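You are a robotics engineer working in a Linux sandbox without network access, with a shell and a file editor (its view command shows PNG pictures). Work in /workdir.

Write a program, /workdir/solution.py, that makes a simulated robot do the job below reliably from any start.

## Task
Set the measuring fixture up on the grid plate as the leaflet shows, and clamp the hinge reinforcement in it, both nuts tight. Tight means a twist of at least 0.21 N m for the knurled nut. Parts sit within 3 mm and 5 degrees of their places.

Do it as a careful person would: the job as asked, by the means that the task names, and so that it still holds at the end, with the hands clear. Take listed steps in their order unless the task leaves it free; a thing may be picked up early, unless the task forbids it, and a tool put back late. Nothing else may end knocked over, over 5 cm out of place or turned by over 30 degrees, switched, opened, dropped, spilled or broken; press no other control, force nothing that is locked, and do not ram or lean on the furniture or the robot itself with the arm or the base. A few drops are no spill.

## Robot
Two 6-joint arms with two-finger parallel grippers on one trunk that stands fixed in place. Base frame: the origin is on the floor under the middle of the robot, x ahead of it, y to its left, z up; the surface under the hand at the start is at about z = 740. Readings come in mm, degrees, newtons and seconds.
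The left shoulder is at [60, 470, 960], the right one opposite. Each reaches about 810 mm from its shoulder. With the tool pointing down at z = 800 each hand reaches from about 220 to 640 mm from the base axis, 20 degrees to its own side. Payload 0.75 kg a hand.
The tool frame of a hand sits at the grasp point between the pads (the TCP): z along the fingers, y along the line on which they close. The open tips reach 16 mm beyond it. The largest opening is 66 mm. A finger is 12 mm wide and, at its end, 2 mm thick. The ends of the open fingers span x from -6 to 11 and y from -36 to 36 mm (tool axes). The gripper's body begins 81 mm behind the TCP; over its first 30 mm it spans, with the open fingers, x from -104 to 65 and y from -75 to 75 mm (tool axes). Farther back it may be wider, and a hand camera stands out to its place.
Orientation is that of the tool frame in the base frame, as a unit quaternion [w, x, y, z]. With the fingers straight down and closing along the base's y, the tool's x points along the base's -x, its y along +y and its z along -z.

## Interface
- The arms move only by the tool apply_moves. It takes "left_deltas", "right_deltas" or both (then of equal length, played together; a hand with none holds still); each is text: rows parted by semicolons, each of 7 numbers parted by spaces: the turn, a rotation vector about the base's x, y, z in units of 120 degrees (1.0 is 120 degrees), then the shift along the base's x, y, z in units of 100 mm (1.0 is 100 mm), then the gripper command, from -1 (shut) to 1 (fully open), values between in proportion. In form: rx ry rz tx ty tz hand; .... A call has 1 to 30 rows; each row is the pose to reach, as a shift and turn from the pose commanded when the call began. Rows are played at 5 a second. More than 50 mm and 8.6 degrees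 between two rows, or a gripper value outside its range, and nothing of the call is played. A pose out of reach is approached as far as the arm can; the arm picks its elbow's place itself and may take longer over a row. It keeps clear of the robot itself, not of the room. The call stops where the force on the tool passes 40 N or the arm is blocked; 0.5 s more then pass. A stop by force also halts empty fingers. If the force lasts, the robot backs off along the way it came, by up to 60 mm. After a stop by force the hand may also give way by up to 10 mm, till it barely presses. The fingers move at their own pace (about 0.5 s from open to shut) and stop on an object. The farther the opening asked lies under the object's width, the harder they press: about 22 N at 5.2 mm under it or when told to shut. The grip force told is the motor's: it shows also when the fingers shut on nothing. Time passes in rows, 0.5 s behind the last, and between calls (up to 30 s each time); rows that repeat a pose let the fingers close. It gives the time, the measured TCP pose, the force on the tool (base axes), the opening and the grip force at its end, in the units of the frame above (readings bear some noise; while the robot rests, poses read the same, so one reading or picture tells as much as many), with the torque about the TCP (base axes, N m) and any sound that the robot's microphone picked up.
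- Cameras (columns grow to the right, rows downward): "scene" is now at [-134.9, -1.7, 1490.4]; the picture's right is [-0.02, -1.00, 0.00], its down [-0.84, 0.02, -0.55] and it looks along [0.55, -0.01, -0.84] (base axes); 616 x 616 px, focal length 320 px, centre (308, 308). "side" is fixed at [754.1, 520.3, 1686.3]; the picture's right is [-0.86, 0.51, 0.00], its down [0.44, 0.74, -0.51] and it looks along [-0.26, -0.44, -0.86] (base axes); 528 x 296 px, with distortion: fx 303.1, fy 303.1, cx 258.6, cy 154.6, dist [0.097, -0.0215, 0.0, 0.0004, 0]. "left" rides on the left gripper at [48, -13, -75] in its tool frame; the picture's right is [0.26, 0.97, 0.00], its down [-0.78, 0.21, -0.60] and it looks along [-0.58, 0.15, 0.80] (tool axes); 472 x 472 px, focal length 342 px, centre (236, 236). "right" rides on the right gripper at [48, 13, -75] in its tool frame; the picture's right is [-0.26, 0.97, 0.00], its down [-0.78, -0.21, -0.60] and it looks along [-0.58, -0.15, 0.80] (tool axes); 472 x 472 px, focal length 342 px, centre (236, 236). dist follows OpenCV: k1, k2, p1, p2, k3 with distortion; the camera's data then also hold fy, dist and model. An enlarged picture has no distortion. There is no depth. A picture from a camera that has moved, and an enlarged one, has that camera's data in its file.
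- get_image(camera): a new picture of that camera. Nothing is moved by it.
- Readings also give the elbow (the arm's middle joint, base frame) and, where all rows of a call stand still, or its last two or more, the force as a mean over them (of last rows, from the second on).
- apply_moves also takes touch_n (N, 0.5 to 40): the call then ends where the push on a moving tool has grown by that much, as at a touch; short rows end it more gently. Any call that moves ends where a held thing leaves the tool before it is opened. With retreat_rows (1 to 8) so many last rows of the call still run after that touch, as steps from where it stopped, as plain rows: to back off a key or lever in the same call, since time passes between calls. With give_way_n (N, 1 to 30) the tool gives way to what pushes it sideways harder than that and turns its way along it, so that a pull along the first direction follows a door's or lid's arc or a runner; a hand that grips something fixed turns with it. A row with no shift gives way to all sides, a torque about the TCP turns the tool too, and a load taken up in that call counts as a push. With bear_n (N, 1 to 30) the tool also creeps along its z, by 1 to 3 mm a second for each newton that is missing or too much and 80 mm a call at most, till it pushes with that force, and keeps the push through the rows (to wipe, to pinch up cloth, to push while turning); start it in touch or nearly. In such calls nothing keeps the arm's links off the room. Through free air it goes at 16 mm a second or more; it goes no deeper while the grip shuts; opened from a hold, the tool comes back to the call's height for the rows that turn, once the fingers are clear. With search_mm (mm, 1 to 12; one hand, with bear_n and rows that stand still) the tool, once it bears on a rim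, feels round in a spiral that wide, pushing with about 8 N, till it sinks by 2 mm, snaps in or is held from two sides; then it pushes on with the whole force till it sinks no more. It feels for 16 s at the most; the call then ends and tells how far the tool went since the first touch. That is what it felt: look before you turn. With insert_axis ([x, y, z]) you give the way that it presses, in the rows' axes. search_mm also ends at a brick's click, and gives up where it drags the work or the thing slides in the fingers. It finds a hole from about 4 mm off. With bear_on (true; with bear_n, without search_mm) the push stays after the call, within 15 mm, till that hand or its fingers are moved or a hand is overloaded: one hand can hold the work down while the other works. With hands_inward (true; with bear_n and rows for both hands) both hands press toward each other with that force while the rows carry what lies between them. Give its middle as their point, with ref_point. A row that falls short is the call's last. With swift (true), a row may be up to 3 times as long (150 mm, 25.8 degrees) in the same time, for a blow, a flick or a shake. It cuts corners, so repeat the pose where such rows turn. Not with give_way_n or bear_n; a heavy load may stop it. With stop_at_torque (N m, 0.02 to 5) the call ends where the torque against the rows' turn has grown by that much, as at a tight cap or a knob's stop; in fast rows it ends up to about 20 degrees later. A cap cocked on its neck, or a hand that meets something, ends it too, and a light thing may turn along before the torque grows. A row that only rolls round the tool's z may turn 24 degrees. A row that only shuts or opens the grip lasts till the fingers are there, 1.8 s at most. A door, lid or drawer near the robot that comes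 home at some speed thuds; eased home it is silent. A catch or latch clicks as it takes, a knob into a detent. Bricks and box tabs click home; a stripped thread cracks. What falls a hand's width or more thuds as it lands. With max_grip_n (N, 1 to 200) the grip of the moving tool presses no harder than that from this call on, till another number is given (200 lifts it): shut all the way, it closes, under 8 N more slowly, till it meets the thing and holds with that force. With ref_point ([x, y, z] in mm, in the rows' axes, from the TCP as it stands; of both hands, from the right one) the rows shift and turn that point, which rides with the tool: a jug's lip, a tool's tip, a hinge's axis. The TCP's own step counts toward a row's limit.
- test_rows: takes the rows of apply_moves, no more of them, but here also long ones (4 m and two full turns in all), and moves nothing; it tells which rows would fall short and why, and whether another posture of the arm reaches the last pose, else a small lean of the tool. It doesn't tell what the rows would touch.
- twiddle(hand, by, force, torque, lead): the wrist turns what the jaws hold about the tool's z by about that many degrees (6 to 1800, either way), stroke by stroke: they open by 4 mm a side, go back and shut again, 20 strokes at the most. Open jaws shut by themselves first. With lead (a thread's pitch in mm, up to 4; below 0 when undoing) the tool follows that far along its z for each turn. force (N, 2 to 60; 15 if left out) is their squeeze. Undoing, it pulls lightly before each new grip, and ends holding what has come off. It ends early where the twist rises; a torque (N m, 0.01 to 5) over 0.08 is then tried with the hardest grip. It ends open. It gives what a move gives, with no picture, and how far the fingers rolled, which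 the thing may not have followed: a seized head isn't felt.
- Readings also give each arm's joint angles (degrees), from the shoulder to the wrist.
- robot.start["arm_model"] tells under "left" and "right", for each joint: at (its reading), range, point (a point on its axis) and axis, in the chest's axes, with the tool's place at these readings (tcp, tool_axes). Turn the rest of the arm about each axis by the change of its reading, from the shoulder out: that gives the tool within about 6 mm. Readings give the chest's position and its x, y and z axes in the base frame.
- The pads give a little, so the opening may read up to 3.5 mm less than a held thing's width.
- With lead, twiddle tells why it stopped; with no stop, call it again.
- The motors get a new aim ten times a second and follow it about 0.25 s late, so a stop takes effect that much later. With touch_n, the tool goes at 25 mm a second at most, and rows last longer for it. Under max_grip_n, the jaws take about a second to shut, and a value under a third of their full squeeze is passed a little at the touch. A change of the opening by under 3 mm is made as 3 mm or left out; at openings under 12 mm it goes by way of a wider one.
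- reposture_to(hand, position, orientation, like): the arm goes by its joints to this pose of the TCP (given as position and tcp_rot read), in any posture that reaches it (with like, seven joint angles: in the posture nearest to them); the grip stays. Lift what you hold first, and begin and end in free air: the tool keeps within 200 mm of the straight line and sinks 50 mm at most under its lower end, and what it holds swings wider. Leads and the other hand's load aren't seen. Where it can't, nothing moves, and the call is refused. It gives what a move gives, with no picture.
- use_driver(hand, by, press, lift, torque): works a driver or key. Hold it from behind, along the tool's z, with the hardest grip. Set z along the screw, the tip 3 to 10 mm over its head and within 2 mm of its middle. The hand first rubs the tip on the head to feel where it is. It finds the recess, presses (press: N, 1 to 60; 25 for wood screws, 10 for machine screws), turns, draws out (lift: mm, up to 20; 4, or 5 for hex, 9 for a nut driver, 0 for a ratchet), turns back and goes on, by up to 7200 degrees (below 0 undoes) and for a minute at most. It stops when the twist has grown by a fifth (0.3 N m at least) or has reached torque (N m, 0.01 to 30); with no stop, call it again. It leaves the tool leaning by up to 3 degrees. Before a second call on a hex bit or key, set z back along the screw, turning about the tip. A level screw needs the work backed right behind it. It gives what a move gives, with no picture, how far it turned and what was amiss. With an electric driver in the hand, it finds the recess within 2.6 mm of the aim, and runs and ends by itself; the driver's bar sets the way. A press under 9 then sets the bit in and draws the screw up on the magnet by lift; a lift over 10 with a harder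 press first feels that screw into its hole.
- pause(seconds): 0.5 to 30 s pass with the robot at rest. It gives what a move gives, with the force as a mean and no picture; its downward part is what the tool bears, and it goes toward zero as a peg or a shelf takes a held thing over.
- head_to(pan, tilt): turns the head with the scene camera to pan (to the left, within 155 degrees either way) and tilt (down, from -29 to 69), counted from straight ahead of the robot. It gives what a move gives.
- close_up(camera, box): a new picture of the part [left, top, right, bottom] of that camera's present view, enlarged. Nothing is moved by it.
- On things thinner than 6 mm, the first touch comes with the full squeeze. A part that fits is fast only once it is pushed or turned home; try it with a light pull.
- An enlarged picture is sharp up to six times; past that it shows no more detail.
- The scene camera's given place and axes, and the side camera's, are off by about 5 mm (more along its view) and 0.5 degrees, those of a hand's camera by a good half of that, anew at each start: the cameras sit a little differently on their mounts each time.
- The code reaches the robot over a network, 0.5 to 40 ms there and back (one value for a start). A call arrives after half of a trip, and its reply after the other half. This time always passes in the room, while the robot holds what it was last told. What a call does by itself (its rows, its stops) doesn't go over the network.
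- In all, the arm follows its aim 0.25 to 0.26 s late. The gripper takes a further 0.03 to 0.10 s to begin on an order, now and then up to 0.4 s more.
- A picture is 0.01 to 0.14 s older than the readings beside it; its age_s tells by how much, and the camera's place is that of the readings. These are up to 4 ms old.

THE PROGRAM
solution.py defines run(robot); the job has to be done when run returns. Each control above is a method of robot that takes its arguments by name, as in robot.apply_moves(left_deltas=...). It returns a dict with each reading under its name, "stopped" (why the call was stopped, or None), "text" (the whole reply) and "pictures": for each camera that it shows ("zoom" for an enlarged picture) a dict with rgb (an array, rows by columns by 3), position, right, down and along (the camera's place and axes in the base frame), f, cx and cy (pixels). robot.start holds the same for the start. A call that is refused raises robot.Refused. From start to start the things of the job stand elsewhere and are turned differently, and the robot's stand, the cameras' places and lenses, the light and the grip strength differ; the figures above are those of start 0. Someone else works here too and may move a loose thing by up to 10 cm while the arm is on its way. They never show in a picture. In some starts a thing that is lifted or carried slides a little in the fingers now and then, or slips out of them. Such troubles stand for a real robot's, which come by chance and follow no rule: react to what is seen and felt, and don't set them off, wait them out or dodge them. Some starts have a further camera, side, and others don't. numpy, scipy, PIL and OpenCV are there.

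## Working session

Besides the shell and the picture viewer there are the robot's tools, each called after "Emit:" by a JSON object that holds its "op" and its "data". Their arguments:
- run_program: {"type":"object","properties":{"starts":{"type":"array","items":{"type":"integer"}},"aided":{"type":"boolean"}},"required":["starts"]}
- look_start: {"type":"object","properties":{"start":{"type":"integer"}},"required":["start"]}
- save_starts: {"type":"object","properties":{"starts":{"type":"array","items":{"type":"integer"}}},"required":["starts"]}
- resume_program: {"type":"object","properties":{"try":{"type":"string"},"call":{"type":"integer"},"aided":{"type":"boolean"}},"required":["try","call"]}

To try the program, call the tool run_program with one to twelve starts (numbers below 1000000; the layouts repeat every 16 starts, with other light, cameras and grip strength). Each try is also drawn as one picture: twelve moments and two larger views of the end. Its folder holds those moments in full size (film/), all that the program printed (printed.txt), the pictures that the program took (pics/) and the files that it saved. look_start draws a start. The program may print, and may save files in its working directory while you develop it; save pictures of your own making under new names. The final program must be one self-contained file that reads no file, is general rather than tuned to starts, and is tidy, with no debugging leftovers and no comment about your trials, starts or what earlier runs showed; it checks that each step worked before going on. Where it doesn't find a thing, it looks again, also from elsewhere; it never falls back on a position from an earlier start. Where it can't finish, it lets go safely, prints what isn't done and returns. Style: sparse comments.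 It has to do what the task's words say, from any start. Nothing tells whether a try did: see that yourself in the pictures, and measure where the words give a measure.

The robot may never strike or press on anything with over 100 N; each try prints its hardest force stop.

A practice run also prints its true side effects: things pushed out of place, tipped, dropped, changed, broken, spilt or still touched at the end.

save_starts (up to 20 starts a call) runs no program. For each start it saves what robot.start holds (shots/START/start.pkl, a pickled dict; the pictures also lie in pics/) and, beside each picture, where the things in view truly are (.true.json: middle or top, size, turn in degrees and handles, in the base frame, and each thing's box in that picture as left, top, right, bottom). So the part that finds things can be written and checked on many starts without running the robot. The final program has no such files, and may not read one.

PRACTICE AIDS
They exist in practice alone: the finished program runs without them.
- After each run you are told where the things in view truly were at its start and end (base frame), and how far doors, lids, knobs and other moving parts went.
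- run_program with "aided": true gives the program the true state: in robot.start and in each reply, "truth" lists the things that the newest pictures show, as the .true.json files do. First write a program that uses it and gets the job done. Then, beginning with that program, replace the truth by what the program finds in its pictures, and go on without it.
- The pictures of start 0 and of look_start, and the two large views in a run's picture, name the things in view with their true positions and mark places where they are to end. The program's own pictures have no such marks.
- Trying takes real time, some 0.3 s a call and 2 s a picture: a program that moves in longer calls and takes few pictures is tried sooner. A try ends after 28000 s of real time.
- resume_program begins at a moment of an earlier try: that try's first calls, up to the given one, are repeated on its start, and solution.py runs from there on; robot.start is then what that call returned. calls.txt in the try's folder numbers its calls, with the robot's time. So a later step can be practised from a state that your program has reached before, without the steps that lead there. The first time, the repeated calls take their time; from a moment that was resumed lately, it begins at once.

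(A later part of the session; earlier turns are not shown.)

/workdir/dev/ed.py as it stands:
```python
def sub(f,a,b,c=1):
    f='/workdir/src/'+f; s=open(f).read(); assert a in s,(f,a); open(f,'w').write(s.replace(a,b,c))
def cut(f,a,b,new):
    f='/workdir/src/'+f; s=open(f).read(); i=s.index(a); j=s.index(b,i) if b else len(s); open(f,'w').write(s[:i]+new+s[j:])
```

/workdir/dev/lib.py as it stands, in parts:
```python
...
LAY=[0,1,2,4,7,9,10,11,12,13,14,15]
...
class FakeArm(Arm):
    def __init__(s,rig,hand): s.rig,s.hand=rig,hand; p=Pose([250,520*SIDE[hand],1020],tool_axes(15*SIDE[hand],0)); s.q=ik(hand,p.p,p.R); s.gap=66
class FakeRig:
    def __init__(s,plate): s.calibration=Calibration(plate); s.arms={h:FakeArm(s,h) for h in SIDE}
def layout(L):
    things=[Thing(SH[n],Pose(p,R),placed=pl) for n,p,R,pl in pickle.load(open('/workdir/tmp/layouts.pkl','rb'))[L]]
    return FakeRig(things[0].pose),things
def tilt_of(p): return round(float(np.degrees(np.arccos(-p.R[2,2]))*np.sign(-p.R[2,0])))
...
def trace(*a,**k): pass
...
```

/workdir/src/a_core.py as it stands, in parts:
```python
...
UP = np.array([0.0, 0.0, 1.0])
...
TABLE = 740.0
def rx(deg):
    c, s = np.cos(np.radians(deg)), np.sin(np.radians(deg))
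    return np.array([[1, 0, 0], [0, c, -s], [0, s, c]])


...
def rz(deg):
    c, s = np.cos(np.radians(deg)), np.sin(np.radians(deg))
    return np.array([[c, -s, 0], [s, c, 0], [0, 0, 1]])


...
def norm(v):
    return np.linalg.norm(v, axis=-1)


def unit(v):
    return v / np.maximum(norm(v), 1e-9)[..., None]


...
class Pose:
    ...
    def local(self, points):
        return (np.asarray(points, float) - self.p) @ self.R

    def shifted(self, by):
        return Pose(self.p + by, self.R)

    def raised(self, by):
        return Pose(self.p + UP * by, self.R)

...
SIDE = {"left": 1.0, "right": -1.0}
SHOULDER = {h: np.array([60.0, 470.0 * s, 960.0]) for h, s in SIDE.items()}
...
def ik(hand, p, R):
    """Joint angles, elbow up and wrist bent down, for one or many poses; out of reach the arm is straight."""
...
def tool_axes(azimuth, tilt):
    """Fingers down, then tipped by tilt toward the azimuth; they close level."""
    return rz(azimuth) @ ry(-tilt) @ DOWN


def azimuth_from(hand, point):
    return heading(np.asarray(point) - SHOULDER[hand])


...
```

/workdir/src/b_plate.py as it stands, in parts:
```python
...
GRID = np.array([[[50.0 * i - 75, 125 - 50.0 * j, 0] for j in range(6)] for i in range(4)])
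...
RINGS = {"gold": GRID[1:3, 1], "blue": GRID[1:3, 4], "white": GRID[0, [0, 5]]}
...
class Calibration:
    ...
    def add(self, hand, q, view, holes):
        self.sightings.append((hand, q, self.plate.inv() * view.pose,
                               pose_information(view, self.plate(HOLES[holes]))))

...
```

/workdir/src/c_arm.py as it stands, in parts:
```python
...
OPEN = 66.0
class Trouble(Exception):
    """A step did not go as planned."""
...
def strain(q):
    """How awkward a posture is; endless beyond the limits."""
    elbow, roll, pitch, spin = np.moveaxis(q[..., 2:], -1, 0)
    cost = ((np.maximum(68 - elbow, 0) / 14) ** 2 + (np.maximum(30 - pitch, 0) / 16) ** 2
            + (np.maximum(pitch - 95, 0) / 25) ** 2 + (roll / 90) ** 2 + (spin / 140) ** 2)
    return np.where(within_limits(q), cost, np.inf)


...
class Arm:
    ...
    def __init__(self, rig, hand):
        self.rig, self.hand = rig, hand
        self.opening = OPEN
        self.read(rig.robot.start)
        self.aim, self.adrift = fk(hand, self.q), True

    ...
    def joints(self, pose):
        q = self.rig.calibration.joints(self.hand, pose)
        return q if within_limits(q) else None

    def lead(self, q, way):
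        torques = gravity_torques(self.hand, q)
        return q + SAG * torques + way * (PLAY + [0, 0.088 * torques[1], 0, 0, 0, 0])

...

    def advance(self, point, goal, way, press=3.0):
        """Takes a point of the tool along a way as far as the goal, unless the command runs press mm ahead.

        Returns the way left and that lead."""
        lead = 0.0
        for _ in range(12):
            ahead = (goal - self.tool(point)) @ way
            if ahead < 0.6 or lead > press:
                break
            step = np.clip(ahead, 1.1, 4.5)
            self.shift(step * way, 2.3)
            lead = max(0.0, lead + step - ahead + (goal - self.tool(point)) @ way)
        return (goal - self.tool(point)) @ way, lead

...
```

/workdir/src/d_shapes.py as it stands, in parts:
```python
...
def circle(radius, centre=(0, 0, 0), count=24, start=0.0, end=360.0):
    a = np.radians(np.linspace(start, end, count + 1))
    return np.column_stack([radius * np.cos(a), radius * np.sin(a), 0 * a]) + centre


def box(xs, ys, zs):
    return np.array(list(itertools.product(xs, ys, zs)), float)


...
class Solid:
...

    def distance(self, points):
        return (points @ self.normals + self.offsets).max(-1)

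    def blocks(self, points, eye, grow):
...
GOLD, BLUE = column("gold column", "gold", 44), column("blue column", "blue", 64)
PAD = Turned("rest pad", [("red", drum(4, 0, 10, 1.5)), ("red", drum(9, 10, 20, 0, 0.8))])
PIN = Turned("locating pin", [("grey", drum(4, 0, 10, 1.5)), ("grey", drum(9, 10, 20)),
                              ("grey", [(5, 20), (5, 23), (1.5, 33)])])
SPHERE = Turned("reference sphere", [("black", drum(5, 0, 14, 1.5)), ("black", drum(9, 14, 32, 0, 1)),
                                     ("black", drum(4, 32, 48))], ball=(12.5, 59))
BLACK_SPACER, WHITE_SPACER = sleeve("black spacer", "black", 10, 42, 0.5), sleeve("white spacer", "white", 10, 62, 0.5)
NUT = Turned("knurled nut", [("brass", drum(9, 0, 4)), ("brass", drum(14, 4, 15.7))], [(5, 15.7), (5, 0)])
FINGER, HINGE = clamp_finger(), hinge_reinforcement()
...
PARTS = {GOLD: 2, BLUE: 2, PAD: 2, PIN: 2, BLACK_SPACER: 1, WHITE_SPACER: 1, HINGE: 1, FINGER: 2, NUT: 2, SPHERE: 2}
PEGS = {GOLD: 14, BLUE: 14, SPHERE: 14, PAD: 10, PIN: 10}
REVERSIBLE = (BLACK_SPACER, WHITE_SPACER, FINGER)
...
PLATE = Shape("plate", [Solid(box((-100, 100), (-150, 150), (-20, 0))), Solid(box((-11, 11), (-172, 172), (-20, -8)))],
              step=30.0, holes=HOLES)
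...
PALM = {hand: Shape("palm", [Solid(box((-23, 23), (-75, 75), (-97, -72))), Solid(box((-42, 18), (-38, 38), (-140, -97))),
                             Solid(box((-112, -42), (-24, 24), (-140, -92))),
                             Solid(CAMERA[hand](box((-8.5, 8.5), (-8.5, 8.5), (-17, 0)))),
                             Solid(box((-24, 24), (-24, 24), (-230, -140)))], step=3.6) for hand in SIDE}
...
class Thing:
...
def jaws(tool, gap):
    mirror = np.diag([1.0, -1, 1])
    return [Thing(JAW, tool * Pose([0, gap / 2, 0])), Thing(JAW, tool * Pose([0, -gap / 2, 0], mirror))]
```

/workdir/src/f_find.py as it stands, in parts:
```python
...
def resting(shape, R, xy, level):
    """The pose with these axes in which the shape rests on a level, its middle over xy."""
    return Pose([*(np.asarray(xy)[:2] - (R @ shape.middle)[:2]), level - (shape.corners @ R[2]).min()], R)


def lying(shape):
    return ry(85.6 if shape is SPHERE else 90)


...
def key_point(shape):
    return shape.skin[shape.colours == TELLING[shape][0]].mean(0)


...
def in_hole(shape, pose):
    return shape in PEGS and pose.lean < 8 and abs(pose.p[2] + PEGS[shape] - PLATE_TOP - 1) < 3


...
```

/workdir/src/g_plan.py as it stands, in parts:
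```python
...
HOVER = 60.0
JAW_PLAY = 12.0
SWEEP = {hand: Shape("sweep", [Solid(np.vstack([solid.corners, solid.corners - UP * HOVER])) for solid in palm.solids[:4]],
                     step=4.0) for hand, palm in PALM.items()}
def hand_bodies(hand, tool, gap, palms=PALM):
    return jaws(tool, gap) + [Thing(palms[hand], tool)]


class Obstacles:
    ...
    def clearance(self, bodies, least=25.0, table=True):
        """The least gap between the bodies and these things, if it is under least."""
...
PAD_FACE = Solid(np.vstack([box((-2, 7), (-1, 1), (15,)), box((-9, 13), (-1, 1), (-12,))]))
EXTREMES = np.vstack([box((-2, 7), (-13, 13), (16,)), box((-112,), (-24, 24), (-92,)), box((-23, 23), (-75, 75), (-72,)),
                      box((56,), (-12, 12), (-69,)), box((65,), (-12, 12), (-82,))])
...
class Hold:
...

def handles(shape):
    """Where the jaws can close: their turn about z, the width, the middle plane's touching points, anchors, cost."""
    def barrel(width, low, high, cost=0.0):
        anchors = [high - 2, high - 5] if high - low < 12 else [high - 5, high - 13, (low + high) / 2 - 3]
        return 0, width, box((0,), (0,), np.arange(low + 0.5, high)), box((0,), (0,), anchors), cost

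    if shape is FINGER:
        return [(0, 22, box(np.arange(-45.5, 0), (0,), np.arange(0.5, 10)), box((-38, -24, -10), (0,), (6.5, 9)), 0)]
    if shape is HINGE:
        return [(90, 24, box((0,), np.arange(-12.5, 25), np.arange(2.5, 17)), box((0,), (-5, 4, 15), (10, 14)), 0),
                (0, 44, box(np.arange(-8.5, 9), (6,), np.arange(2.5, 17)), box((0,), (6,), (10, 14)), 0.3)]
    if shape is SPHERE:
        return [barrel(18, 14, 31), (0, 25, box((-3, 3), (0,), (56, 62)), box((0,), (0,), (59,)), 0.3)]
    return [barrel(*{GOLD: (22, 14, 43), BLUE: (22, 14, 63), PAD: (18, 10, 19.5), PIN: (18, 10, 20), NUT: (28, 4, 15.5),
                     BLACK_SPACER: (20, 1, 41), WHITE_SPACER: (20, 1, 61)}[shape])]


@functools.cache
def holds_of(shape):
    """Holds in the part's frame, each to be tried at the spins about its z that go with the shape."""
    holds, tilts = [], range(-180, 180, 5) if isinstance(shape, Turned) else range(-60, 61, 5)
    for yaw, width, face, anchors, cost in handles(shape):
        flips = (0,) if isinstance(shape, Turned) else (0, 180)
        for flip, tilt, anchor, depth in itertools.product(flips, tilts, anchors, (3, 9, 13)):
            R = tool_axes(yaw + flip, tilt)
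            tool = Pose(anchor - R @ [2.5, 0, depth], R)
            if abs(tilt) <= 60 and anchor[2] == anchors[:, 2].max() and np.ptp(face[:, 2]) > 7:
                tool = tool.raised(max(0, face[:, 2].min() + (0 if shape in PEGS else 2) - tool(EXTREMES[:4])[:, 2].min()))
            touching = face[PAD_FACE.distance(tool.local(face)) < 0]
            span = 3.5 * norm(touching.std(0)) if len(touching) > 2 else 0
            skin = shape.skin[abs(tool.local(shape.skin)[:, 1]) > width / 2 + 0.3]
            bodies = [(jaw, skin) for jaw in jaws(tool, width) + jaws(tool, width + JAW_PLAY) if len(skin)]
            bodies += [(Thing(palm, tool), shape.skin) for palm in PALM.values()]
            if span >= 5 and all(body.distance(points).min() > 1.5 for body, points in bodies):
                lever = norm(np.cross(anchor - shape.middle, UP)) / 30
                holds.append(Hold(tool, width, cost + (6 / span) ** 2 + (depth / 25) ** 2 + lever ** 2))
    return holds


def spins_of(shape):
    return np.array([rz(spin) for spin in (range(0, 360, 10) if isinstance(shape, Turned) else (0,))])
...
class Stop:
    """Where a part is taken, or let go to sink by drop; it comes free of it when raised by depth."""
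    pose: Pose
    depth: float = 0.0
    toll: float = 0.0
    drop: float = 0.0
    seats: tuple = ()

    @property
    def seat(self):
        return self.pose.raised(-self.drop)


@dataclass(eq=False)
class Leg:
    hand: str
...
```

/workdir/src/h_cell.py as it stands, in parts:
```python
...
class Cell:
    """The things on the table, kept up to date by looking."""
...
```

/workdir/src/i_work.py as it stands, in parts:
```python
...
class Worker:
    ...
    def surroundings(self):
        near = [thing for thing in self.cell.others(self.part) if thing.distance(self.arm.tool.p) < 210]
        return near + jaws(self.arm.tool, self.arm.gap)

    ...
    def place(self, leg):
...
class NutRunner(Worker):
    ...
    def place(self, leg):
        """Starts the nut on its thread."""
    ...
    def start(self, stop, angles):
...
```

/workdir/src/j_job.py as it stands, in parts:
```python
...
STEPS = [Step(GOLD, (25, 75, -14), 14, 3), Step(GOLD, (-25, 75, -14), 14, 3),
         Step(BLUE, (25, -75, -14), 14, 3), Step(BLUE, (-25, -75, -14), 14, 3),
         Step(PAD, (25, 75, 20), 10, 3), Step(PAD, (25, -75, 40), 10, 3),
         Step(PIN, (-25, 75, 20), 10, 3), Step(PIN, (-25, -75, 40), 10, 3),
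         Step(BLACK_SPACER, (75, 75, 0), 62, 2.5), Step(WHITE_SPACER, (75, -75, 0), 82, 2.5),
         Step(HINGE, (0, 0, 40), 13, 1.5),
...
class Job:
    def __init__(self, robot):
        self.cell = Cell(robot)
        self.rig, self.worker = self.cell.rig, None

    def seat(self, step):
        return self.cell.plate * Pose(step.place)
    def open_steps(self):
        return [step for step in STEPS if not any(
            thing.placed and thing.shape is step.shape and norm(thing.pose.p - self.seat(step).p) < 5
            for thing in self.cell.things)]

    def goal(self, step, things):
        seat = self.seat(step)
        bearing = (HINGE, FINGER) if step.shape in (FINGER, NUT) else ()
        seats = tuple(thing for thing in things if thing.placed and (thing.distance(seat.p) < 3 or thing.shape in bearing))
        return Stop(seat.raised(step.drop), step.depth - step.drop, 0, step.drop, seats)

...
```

```bash
cd /workdir/dev && python3 - <<'E'
from ed import *
cut('g_plan.py','def handles(shape):',None,'''def handles(shape):
    """Where the jaws can close: their turn about z, the width, the middle plane's touching points, anchors, cost."""
    def barrel(width, low, high, cost=0.0):
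        anchors = [high - 2, high - 5, low + 2] if high - low < 12 else [high - 5, high - 13, (low + high) / 2 - 3, low + 6]
        return 0, width, box((0,), (0,), np.arange(low + 0.5, high)), box((0,), (0,), anchors), cost

    if shape is FINGER:
        return [(0, 22, box(np.arange(-45.5, 0), (0,), np.arange(0.5, 10)), box((-38, -24, -10), (0,), (6.5, 9)), 0)]
    if shape is HINGE:
        return [(90, 24, box((0,), np.arange(-12.5, 25), np.arange(2.5, 17)), box((0,), (-5, 4, 15), (10, 14)), 0),
                (0, 44, box(np.arange(-8.5, 9), (6,), np.arange(2.5, 17)), box((-4, 0, 4), (6,), (10, 14)), 0.3)]
    if shape is SPHERE:
        return [barrel(18, 14, 31), (0, 25, box((-3, 3), (0,), (56, 62)), box((0,), (0,), (59,)), 0.3)]
    return [barrel(*{GOLD: (22, 14, 43), BLUE: (22, 14, 63), PAD: (18, 10, 19.5), PIN: (18, 10, 20), NUT: (28, 4, 15.5),
                     BLACK_SPACER: (20, 1, 41), WHITE_SPACER: (20, 1, 61)}[shape])]


def neck_holds():
    """A pin can also be pinched just above its head, with the corners of the fingertips."""
    for tilt in (*range(-60, -19, 5), *range(20, 61, 5)):
        R = tool_axes(0, tilt)
        corner = R @ [7 if tilt < 0 else -2, 0, 16]
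        yield Hold(Pose([1.2, 0, 20.7] - corner, R), 10, 5.0)


@functools.cache
def holds_of(shape):
    """Holds in the part's frame; those of a turned part are tried at all spins about its axis."""
    turned, holds = isinstance(shape, Turned), list(neck_holds()) if shape is PIN else []
    tilts, flips = (range(-180, 180, 5), (0,)) if turned else (range(-60, 61, 5), (0, 180))
    for yaw, width, face, anchors, cost in handles(shape):
        depths = (3, 8, 11, 13.5) if shape in (PAD, PIN, NUT) else (3, 9, 13)
        for flip, tilt, anchor, depth in itertools.product(flips, tilts, anchors, depths):
            R = tool_axes(yaw + flip, tilt)
            tool = Pose(anchor - R @ [2.5, 0, depth], R)
            if abs(tilt) <= 60 and anchor[2] == anchors[:, 2].max() and np.ptp(face[:, 2]) > 7:
                tool = tool.raised(max(0, face[:, 2].min() + 2 - tool(EXTREMES[:4])[:, 2].min()))
            touching = face[PAD_FACE.distance(tool.local(face)) < 0]
            span = 3.5 * norm(touching.std(0)) if len(touching) > 2 else 0
            skin = shape.skin[abs(tool.local(shape.skin)[:, 1]) > width / 2 + 0.3]
            bodies = [(jaw, skin) for jaw in jaws(tool, width) + jaws(tool, width + JAW_PLAY) if len(skin)]
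            bodies += [(Thing(palm, tool), shape.skin) for palm in PALM.values()]
            if span >= 4.5 and all(body.distance(points).min() > 1.5 for body, points in bodies):
                lever = norm(np.cross(anchor - shape.middle, UP)) / 30
                holds.append(Hold(tool, width, cost + (6 / span) ** 2 + (depth / 25) ** 2 + lever ** 2))
    return holds


def spins_of(shape):
    return np.array([rz(spin) for spin in (range(0, 360, 10) if isinstance(shape, Turned) else (0,))])


# ---------------------------------------------------------------- planning a part's way

BLOCKED = 9.0


@dataclass(eq=False)
class Stop:
    """Where a part is taken, or let go to sink by drop; it comes free of it when raised by depth.

    A part that lies askew by some degrees is turned into this pose by the closing jaws."""
    pose: Pose
    depth: float = 0.0
    toll: float = 0.0
    drop: float = 0.0
    seats: tuple = ()
    skew: float = 0.0

    @property
    def seat(self):
        return self.pose.raised(-self.drop)

    def opening(self, width):
        return min(OPEN, width + JAW_PLAY + 0.5 * abs(self.skew))


@dataclass(eq=False)
class Leg:
    hand: str
    hold: Hold
    pick: Pose
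    place: Pose
    start: Stop
    stop: Stop


@dataclass(eq=False)
class Way:
    """The legs of a part, the room that they need, and the loose parts that stand in it."""
    cost: float
    part: Thing
    legs: list = ()
    room: list = ()
    blockers: list = ()


def split_loose(things):
    return [thing for thing in things if not thing.loose], [thing for thing in things if thing.loose]


class Planner:
    """Finds the cheapest chain of picks and placings, checking clearances only where they matter."""

    def __init__(self, rig, part, things, holds=None):
        self.rig, self.part, self.shape = rig, part, part.shape
        self.things = [thing for thing in things if thing is not part]
        self.holds, self.spins = holds or holds_of(part.shape), spins_of(part.shape)
        self.R = self.spins @ np.array([hold.tool.R for hold in self.holds])[:, None]
        self.p = np.einsum("sij,hj->hsi", self.spins, [hold.tool.p for hold in self.holds])
        self.hold_costs = np.array([hold.cost for hold in self.holds])
        self.costs, self.least, self.confirmed, self.surroundings = {}, {}, set(), {}

    def rate(self, stop):
        """Lower bounds on the cost of each hand, hold and spin at a stop."""
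        if stop not in self.costs:
            down = -self.R[..., 2] @ stop.pose.R[2]
            sideways = abs(self.R[..., 1] @ stop.pose.R[2])
            able = (down > 0.45) & (sideways < 0.45)
            R, p = stop.pose.R @ self.R[able], stop.pose(self.p[able])
            floor = stop.pose(self.shape.corners)[:, 2].min() + (stop.depth if self.shape in PEGS else 0)
            heights = R[:, 2] @ EXTREMES.T + p[:, 2:]
            height = heights[:, :4].min(1) - floor
            fixed = 2.2 * (1 - down[able]) + 8 * sideways[able] ** 2 + (np.maximum(3.5 - height, 0) / 2.5) ** 2
            fixed[(height < 1.3) | (heights[:, 4:].min(1) < TABLE + 2)] = np.inf
            self.costs[stop] = np.full((2, *able.shape), np.inf, np.float32)
            for k, hand in enumerate(SIDE):
                self.costs[stop][k][able] = fixed + strain(ik(hand, p, R)) + self.rig.arms[hand].misgivings(p, R)
            self.least[stop] = self.costs[stop].min(2)
        return self.least[stop]

    def approach(self, stop, hand, tool, width):
        """The cost of the tight spots at this pose, the pose from which the open hand best comes in, and its bodies."""
        arm, best = self.rig.arms[hand], (np.inf, None, [])
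        if arm.joints(tool) is None or arm.joints(tool.raised(stop.depth + 10)) is None:
            return best
        if stop not in self.surroundings:
            near = [thing for thing in self.things if thing.distance(stop.pose.p) < 330]
            seats = [thing for thing in near if thing in stop.seats or thing.shape is PLATE]
            fixed, loose = split_loose([thing for thing in near if thing not in seats])
            self.surroundings[stop] = Obstacles(seats + [self.part] * bool(stop.skew)), Obstacles(fixed), Obstacles(loose)
        seats, fixed, loose = self.surroundings[stop]
        for cost, palms, hover in ((0.7, PALM, tool.raised(0.8 * HOVER)), (0, SWEEP, tool * Pose(-UP * HOVER))):
            bodies = hand_bodies(hand, tool, stop.opening(width), palms)
            gap = fixed.clearance(bodies, 8, table=False)
            if gap < 2 or seats.clearance(bodies[:2], 2) < 1 or seats.clearance(bodies[2:], 4) < 3:
                break
            spare = loose.clearance(bodies, 9, table=False)
            cost += (8 - gap) ** 2 / 12 + (BLOCKED if spare < 3 else (9 - spare) ** 2 / 10)
            if cost < best[0] and arm.joints(hover) is not None:
                best = cost, hover, bodies
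        return best

    def tool(self, stop, k, h):
        spin = self.costs[stop][k, h].argmin()
        return stop.pose * Pose(self.p[h, spin], self.R[h, spin]), spin

    def confirm(self, stop, k, h):
        """Checks the best spin of a hold; True if that was done before."""
        tool, spin = self.tool(stop, k, h)
        if (stop, k, h, spin) in self.confirmed:
            return True
        self.confirmed.add((stop, k, h, spin))
        self.costs[stop][k, h, spin] += self.approach(stop, list(SIDE)[k], tool, self.holds[h].width)[0]
        self.least[stop][k, h] = self.costs[stop][k, h].min()
        return False

    def best_at(self, stops, limit=np.inf, hand=None):
        """The cheapest way to hold the part at one of the stops: its cost, and a leg that ends there."""
        barred = np.array([[0 if hand in (None, own) else np.inf] for own in SIDE])
        costs = np.array([self.rate(stop) + stop.toll + self.hold_costs + barred for stop in stops])
        while costs.size and costs.min() < limit:
            s, k, h = np.unravel_index(costs.argmin(), costs.shape)
            if self.confirm(stops[s], k, h):
                return costs[s, k, h], Leg(list(SIDE)[k], self.holds[h], None, self.tool(stops[s], k, h)[0], None, stops[s])
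            costs[s, k, h] = self.least[stops[s]][k, h] + stops[s].toll + self.hold_costs[h]
        return np.inf, None

    def cheapest(self, stops, table, first, last):
        """The best chain by the bounds as they stand: its cost and its (from, hand and hold, to).

        The stops before first are starts, those from last on are goals."""
        tolls, own = np.array([stop.toll for stop in stops]), np.tile(self.hold_costs, 2)
        sources, arrive, best, steps = np.arange(first), tolls, (np.inf, 0, 0), []
        while len(sources) and len(steps) < 4:
            leaving = table[sources] + arrive[sources, None]
            totals = table + (leaving.min(0) + own)
            steps.append((totals.argmin(1), sources[leaving.argmin(0)]))
            arrive = totals.min(1) + tolls
            best = min(best, (arrive[last:].min(), len(steps), last + arrive[last:].argmin()))
            sources = first + np.flatnonzero(arrive[first:last] < best[0])
        chain, at = [], best[2]
        for chosen, sources in steps[:best[1]][::-1]:
            chain.insert(0, (sources[chosen[at]], chosen[at], at))
            at = chain[0][0]
        return best[0], chain

    def search(self, starts, stations, goals, limit=np.inf):
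        """The best way that costs less than the limit."""
        stops = starts + stations + goals
        table = np.array([self.rate(stop).ravel() for stop in stops])
        for _ in range(900 if goals else 0):
            cost, chain = self.cheapest(stops, table, len(starts), len(starts + stations))
            if not cost < limit:
                break
            ends = [(s, *divmod(column, len(self.holds))) for a, column, b in chain for s in (a, b)]
            if all([self.confirm(stops[s], k, h) for s, k, h in ends]):
                tools = [self.tool(stops[s], k, h)[0] for s, k, h in ends]
                return self.way(cost, [Leg(list(SIDE)[k], self.holds[h], *tools[2 * n:2 * n + 2], stops[a], stops[b])
                                       for n, ((a, k, h), (b, _, _)) in enumerate(zip(ends[::2], ends[1::2]))])
            for s, k, h in ends:
                for near in np.argsort(self.least[stops[s]][k] + self.hold_costs)[:5].tolist() + [h] * 8:
                    if np.isfinite(self.least[stops[s]][k, near]):
                        self.confirm(stops[s], k, near)
                table[s] = self.least[stops[s]].ravel()
        return Way(np.inf, self.part)

    def way(self, cost, legs):
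        room = [body for leg in legs for stop, tool in ((leg.start, leg.pick), (leg.stop, leg.place))
                for body in self.approach(stop, leg.hand, tool, leg.hold.width)[2]]
        room += [Thing(self.shape, stop.pose.raised(rise)) for leg in legs for rise in (0, 20)
                 for stop in [leg.stop] + [leg.start] * bool(leg.start.skew)]
        room = [Thing(body.shape, body.pose, placed=True) for body in room]
        blockers = [thing for thing in self.things if thing.loose and Obstacles([thing]).clearance(room, 4, table=False) < 3]
        return Way(cost, self.part, legs, room, blockers)


def with_room(shape, stops, things, least):
    """The stops at which the part keeps clear of what is fixed; a loose part in its way costs a toll."""
    fixed, loose = map(Obstacles, split_loose(things))
    kept = []
    for stop in stops:
        bodies = [Thing(shape, stop.pose.raised(rise)) for rise in (stop.depth + 10 * bool(stop.depth), 30)]
        if fixed.clearance(bodies, least + 1, table=False) > least:
            spare = loose.clearance(bodies + [Thing(shape, stop.pose)], 12, table=False)
            stop.toll += BLOCKED if spare < 3 else (12 - spare) ** 2 / 20
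            kept.append(stop)
    return kept


def starts_of(part, things):
    """The part as it lies, end for end if that looks the same, and as the jaws could turn it."""
    shape, poses = part.shape, [part.pose]
    if shape in REVERSIBLE and isinstance(shape, Turned):
        poses.append(part.pose * Pose(UP * shape.height, rx(180)))
    stops = [Stop(pose, part.depth, seats=tuple(thing for thing in things if part.depth and thing.placed
                                                and thing.distance(part.pose.p) < 12)) for pose in poses]
    if part.depth or (isinstance(shape, Turned) and not 45 < part.pose.lean < 135):
        return stops
    pivot = part.pose(handles(shape)[0][2].mean(0))
    skewed = [Stop(pose.turned(rz(skew), pivot), toll=1.5 + (skew / 16) ** 2, skew=skew)
              for pose in poses for skew in (-30, -22, -12, 12, 22, 30)]
    return stops + with_room(shape, skewed, [thing for thing in things if thing is not part], 3)


def free_spots(shape, things, count):
    """Well spread places on the table with room for a part and a hand around it, and how good each is."""
    spots = box(np.arange(280, 650, 25), np.arange(-550, 551, 25), (TABLE,))
    room = np.min([thing.distance(spots + UP * z) for thing in things for z in (10, 35)], axis=0) - shape.size
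    room = np.minimum(room, spots[:, 0] - 235 - shape.size)
    reach = np.array([norm(spots[:, :2] - shoulder[:2]) for shoulder in SHOULDER.values()])
    merit = np.minimum(room, 55) - 0.3 * np.maximum(reach.max(0) - 560, 0).clip(0, 100) - 0.3 * abs(reach.min(0) - 480)
    chosen = []
    for k in np.argsort(-merit):
        if room[k] > 12 and all(norm(spots[k] - spots[other]) > 70 for other in chosen):
            chosen.append(k)
    return [(spots[k], ((55 - min(room[k], 55)) / 30) ** 2) for k in chosen[:count]]


def table_stops(shape, things, count=4):
    """Places on the table where a part may be put down."""
    if shape is HINGE:
        spots = [(spot, 0) for spot in box(np.arange(290, 600, 40), np.arange(-480, 481, 40), (TABLE,))
                 if min(thing.distance(spot + 10 * UP) for thing in things if not thing.loose) > 45]
        ways = [(rz(yaw), 4.0) for yaw in range(0, 360, 20)]
    elif shape is FINGER:
        spots, ways = free_spots(shape, things, count), [(rz(yaw), 4.0) for yaw in range(0, 360, 15)]
    else:
        spots = free_spots(shape, things, count)
        ways = [(np.eye(3), 6.0 if shape in PEGS else 4.0)] + [(rz(yaw) @ lying(shape), 8.0) for yaw in range(0, 360, 30)]
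    return with_room(shape, [Stop(resting(shape, R, spot, TABLE), toll=toll + cramped)
                             for spot, cramped in spots for R, toll in ways], things, 8)


def hole_stops(shape, things, plate):
    """The plate's holes that the fixture does not need."""
    needed = np.vstack([*RINGS.values(), GRID[3, [1, 4]]])
    return with_room(shape, [Stop(plate * Pose(hole - UP * PEGS[shape]), PEGS[shape], 4.0)
                             for hole in HOLES if shape in PEGS and norm(needed - hole).min() > 1], things, 8)


def plan(rig, part, things, goals):
    """The best way for a part to one of the goals, if need be by way of places where it is taken anew."""
    planner, others = Planner(rig, part, things), [thing for thing in things if thing is not part]
    starts = starts_of(part, things)
    if planner.best_at(starts)[1] is None:
        return Way(np.inf, part)
    direct = planner.search(starts, [], goals)
    if direct.cost < 7.5:
        return direct
    stations = table_stops(part.shape, others) + hole_stops(part.shape, others, rig.calibration.plate)
    return min(direct, planner.search(starts, stations, goals, direct.cost), key=lambda way: way.cost)


# ---------------------------------------------------------------- pushing a part to where it can be taken

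TIP = np.array([2.5, 0, 16])


@dataclass(eq=False)
class Push:
    hand: str
    tool: Pose
    by: np.ndarray
    cost: float


def fingertip_at(rig, part, obstacles, by):
    """The best pose from which the shut fingertips push a part along the table."""
    way, points, options = unit(by), part.pose(part.shape.skin), []
    centre = part.pose(key_point(part.shape))
    behind = points[abs((points - centre) @ np.cross(UP, way)) < 8]
    for hand, arm in rig.arms.items():
        turns = itertools.product(azimuth_from(hand, centre) + np.arange(-48, 49, 8), range(10, 66, 5), range(0, 360, 15))
        R = np.array([tool_axes(azimuth, tilt) @ rz(roll) for azimuth, tilt, roll in turns])
        p = centre + way * (((behind - centre) @ way).min() - 10) - R @ TIP
        p[:, 2] = TABLE + 4 - (R[:, 2] @ box((-2, 7), (-2.5, 2.5), (16,)).T).min(1)
        costs = np.maximum(strain(ik(hand, p, R)), strain(ik(hand, p + by, R))) + arm.misgivings(p, R)
        costs += 1.5 * (1 - abs(R[..., 1] @ way)) + 2 * np.maximum(-R[..., 2] @ way - 0.3, 0)
        costs[(R[:, 2] @ EXTREMES[4:].T).min(1) + p[:, 2] < TABLE + 4] = np.inf
        options += [Push(hand, Pose(p[k], R[k]), by + 8 * way, costs[k]) for k in np.flatnonzero(costs < 9)]
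    for push in sorted(options, key=lambda option: option.cost):
        poses = [push.tool.shifted(push.by * t) for t in np.linspace(0, 1, 6)] + [push.tool.raised(40)]
        if (all(obstacles.clearance(hand_bodies(push.hand, pose, 0), 5, table=False) > 4 for pose in poses)
                and Obstacles([part]).clearance(hand_bodies(push.hand, push.tool, 0), 3, table=False) > 2
                and all(rig.arms[push.hand].joints(pose) is not None for pose in poses + [poses[-2].raised(40)])):
            return push
    return None


def plan_push(rig, part, things):
    """The push that best takes a part toward a place where a hand can take it."""
    others, shape, targets = [thing for thing in things if thing is not part], part.shape, []
    obstacles, planner = Obstacles(others), Planner(rig, part, things, holds_of(part.shape)[::2])
    least = min(6, obstacles.clearance([part], table=False) - 1)
    for way in circle(1, count=18)[1:]:
        for distance in range(20, 170, 20):
            moved = part.pose.shifted(way * distance)
            if obstacles.clearance([Thing(shape, moved)], 7, table=False) < least or moved.p[0] > 850:
                break
            cost = planner.best_at([Stop(moved)], 6)[0]
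            if np.isfinite(cost):
                targets.append((cost + distance / 40, way, distance))
    for _, way, distance in sorted(targets, key=lambda target: target[0])[:25]:
        push = fingertip_at(rig, part, obstacles, way * min(distance, 40))
        if push:
            trace("push", part.shape.name, way, distance, push.cost, push.tool.lean)  # dev
            return push
    return None
''')
sub('d_shapes.py','''    def distance(self, points):
        return self.shape.distance(self.pose.local(points))
''','''    @property
    def loose(self):
        return self.shape in PARTS and not self.placed

    def distance(self, points):
        return self.shape.distance(self.pose.local(points))
''')
sub('c_arm.py','''        self.opening = OPEN
''','''        self.opening, self.setbacks = OPEN, []
''')
sub('c_arm.py','''    def lead(self, q, way):''','''    def misgivings(self, p, R):
        """A cost for tool poses like those at which something went wrong."""
        return sum(2.5 * (norm(p - pose.p) < 50) * np.exp(((R * pose.R).sum((-1, -2)) - 3) / 0.1) for pose in self.setbacks)

    def lead(self, q, way):''')
cut('j_job.py','    def goal(self','    def advance(','''    def goal(self, step):
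        seat = self.seat(step)
        bearing = (HINGE, FINGER) if step.shape in (FINGER, NUT) else ()
        seats = tuple(thing for thing in self.cell.things
                      if thing.placed and (thing.distance(seat.p) < 3 or thing.shape in bearing))
        return Stop(seat.raised(step.drop), step.depth - step.drop, 0, step.drop, seats)

    def to_come(self, before=None):
        """The parts of the fixture that are yet to be set, up to a step."""
        return [Thing(step.shape, self.seat(step), placed=True)
                for step in itertools.takewhile(lambda step: step is not before, self.open_steps())]

    def stranded(self):
        """A loose part that would be hard to take once the fixture has grown."""
        fixed, loose = split_loose(self.cell.things)
        for part in (part for part in loose if part not in self.reachable):
            self.reachable.add(part)
            last = [step for step in STEPS if step.shape is part.shape][-1]
            now, later = (Planner(self.rig, part, things).best_at(starts_of(part, things), 14)[0]
                          for things in (fixed, fixed + self.to_come(last)))
            if later > min(now + 3, 14) and last is not self.open_steps()[0]:
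                self.reachable.remove(part)
                return part
        return None

    def aside(self, part, room=()):
        """The way to a free place on the table, out of the room that another part needs."""
        others = self.cell.others(part) + self.to_come() + list(room)
        return plan(self.rig, part, self.cell.things, table_stops(part.shape, others, 8))

    def first_move(self, ways):
        """What to do first on the best of these ways: a part with its leg or push."""
        way, room = min(ways, key=lambda way: way.cost), []
        for _ in range(3):
            if not way.legs:
                break
            if not way.blockers:
                trace("=====", way.part.shape.name, way.cost, [(leg.hand, round(180 - leg.place.lean)) for leg in way.legs], way.legs[0].start.skew)  # dev
                return way.part, way.legs[0]
            room += way.room
            ways = [self.aside(blocker, room) for blocker in way.blockers]
            way = min(ways, key=lambda way: way.cost)
        for way in ways:
            push = plan_push(self.rig, way.part, self.cell.things)
            if push:
                return way.part, push
        raise Trouble("no way was found to take the %s" % way.part.shape.name)

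    def choose(self, step, goal):
        part = self.stranded()
        if part:
            self.strandings[part.shape] += 1
            try:
                if self.strandings[part.shape] < 10:
                    return self.first_move([self.aside(part)])
            except Trouble:
                self.reachable.add(part)
        ways, loose = [], [thing for thing in self.cell.things if thing.shape is step.shape and thing.loose]
        for part in sorted(loose, key=lambda thing: -thing.pose.p[1] * np.sign(step.place[1])):
            ways.append(plan(self.rig, part, self.cell.things, [goal]))
            if ways[-1].cost < 7.5:
                break
        if not ways:
            raise Trouble("no %s was found" % step.shape.name)
        return self.first_move(ways)

''')
sub('j_job.py','''        self.rig, self.worker = self.cell.rig, None
''','''        self.rig, self.worker = self.cell.rig, None
        self.reachable, self.strandings = set(), dict.fromkeys(PARTS, 0)
''')
sub('lib.py' if 0 else '../dev/lib.py','s.gap=66\n','s.gap=66; s.setbacks=[]\n')
E
cat > p1.py <<'E'
from lib import *
import time
def world(L):
    rig,things=layout(L)
    if L==14: [t for t in things if t.shape is PAD and t.pose.p[1]<0][0].pose=Pose([393,-169,760],rx(180)); [t for t in things if t.shape is PIN and t.pose.p[2]>745][0].pose.p[1]-=0
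    for t in things: t.depth=PEGS[t.shape] if in_hole(t.shape,t.pose) else 0
    job=Job.__new__(Job); job.cell=Cell.__new__(Cell); job.cell.rig=job.rig=rig; job.cell.things=things; job.cell.arms=rig.arms
    job.reachable,job.strandings=set(),dict.fromkeys(PARTS,0)
    return job
def short(sh): return sh.name.split()[-1 if sh in(PAD,PIN,NUT,SPHERE,FINGER) else 0][:4]
def simulate(job):
    import lib; out=[]; last=[]; lib.trace=lambda *a,**k:last.append(a)
    for n in range(50):
        if not (steps:=job.open_steps()): break
        step=steps[0]; goal=job.goal(step); t1=time.time()
        try: part,m=job.choose(step,goal)
        except Trouble as e:
            out.append('FAIL-'+short(step.shape)); part=[t for t in job.cell.things if t.loose and t.shape is step.shape][0]; part.pose=goal.seat; part.placed=True; continue
        dt='(%.0fs)'%(time.time()-t1) if time.time()-t1>5 else ''
        if isinstance(m,Push): out.append('PUSH-%s%s%s'%(short(part.shape),m.by[:2].round().astype(int),dt)); part.pose=part.pose.shifted(m.by-8*unit(m.by)); job.reachable.discard(part); continue
        c=last[-1][2]; final=m.stop is goal
        if not final or c>6 or dt: out.append('%s:%.0f%s%d%s%s%s%s'%(short(part.shape),c,m.hand[0].upper(),tilt_of(m.pick),'s' if m.start.skew else '','n' if m.hold.width==10 else '','' if final else '>H' if m.stop.depth else '>T' if m.stop.pose.lean<45 else '>L',dt))
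        part.pose=m.stop.seat; part.placed=final; part.depth=m.stop.depth+m.stop.drop; job.reachable.discard(part)
    return n,out
if __name__=='__main__':
  for L in (map(int,sys.argv[1:]) if sys.argv[1:] else LAY):
    t0=time.time(); n,out=simulate(world(L)); print(L,'%d moves %.0fs'%(n,time.time()-t0),*out,flush=True)
E
cat > pall.sh <<'E'
#!/bin/bash
cd /workdir/dev; echo ${@:-0 1 2 4 7 9 10 11 12 13 14 15} | tr ' ' '\n' | OMP_NUM_THREADS=1 OPENBLAS_NUM_THREADS=1 xargs -P2 -n1 timeout 250 python3 p1.py 2>&1 | cut -c1-330 | tail -22
E
chmod +x pall.sh; ./pall.sh
```

```text
0 20 moves 13s gold:2L40(6s) blue:5L25>H blac:8R10>T fing:10R10>T
1 20 moves 15s gold:1L0(6s) hing:9R40>T(6s) fing:8R-10>T nut:7R0>T
2 19 moves 15s gold:4L40(5s) blac:6R20>T hing:7R15>T(7s) fing:8R55
4 21 moves 17s gold:0L15(8s) pin:7L25 blac:5R10>T whit:6L50 hing:11R-40s>T fing:7R-5>T fing:7R55 nut:6R0>T
7 18 moves 8s gold:5L50(6s) pad:9L35>H
9 21 moves 15s gold:2L-35(6s) blue:6L15>H blue:8L55 pad:9L35>H pin:12L55n hing:10R-45>T fing:9R0>T fing:6R-35 sphe:6L-60
10 22 moves 14s gold:0L15(5s) blue:14L32>L hing:13R45s>T fing:7R-5>T fing:11R0>T fing:6R55 nut:6R5>T
12 20 moves 16s gold:2L40(6s) pad:8L20>H hing:8R20>T fing:9R10>T nut:7R55 sphe:6L50
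11 20 moves 23s gold:5L50(7s) blue:22R32s>L pad:8L5>T hing:8R39>T(6s) fing:6R-40s sphe:7L55
13 19 moves 14s gold:0L15(6s) hing:7R15>T fing:8R50s nut:6R0>T
14 23 moves 31s gold:2R35(12s) pin:8R30>T blue:7L40>H blue:12L60>H pad:19R55>L hing:7R20>T fing:7R50 FAIL-nut sphe:13L55>H
15 20 moves 32s gold:1R30(15s) blue:6L35>H blue:6L35>H pad:7L45 pad:10L35>H FAIL-nut
```

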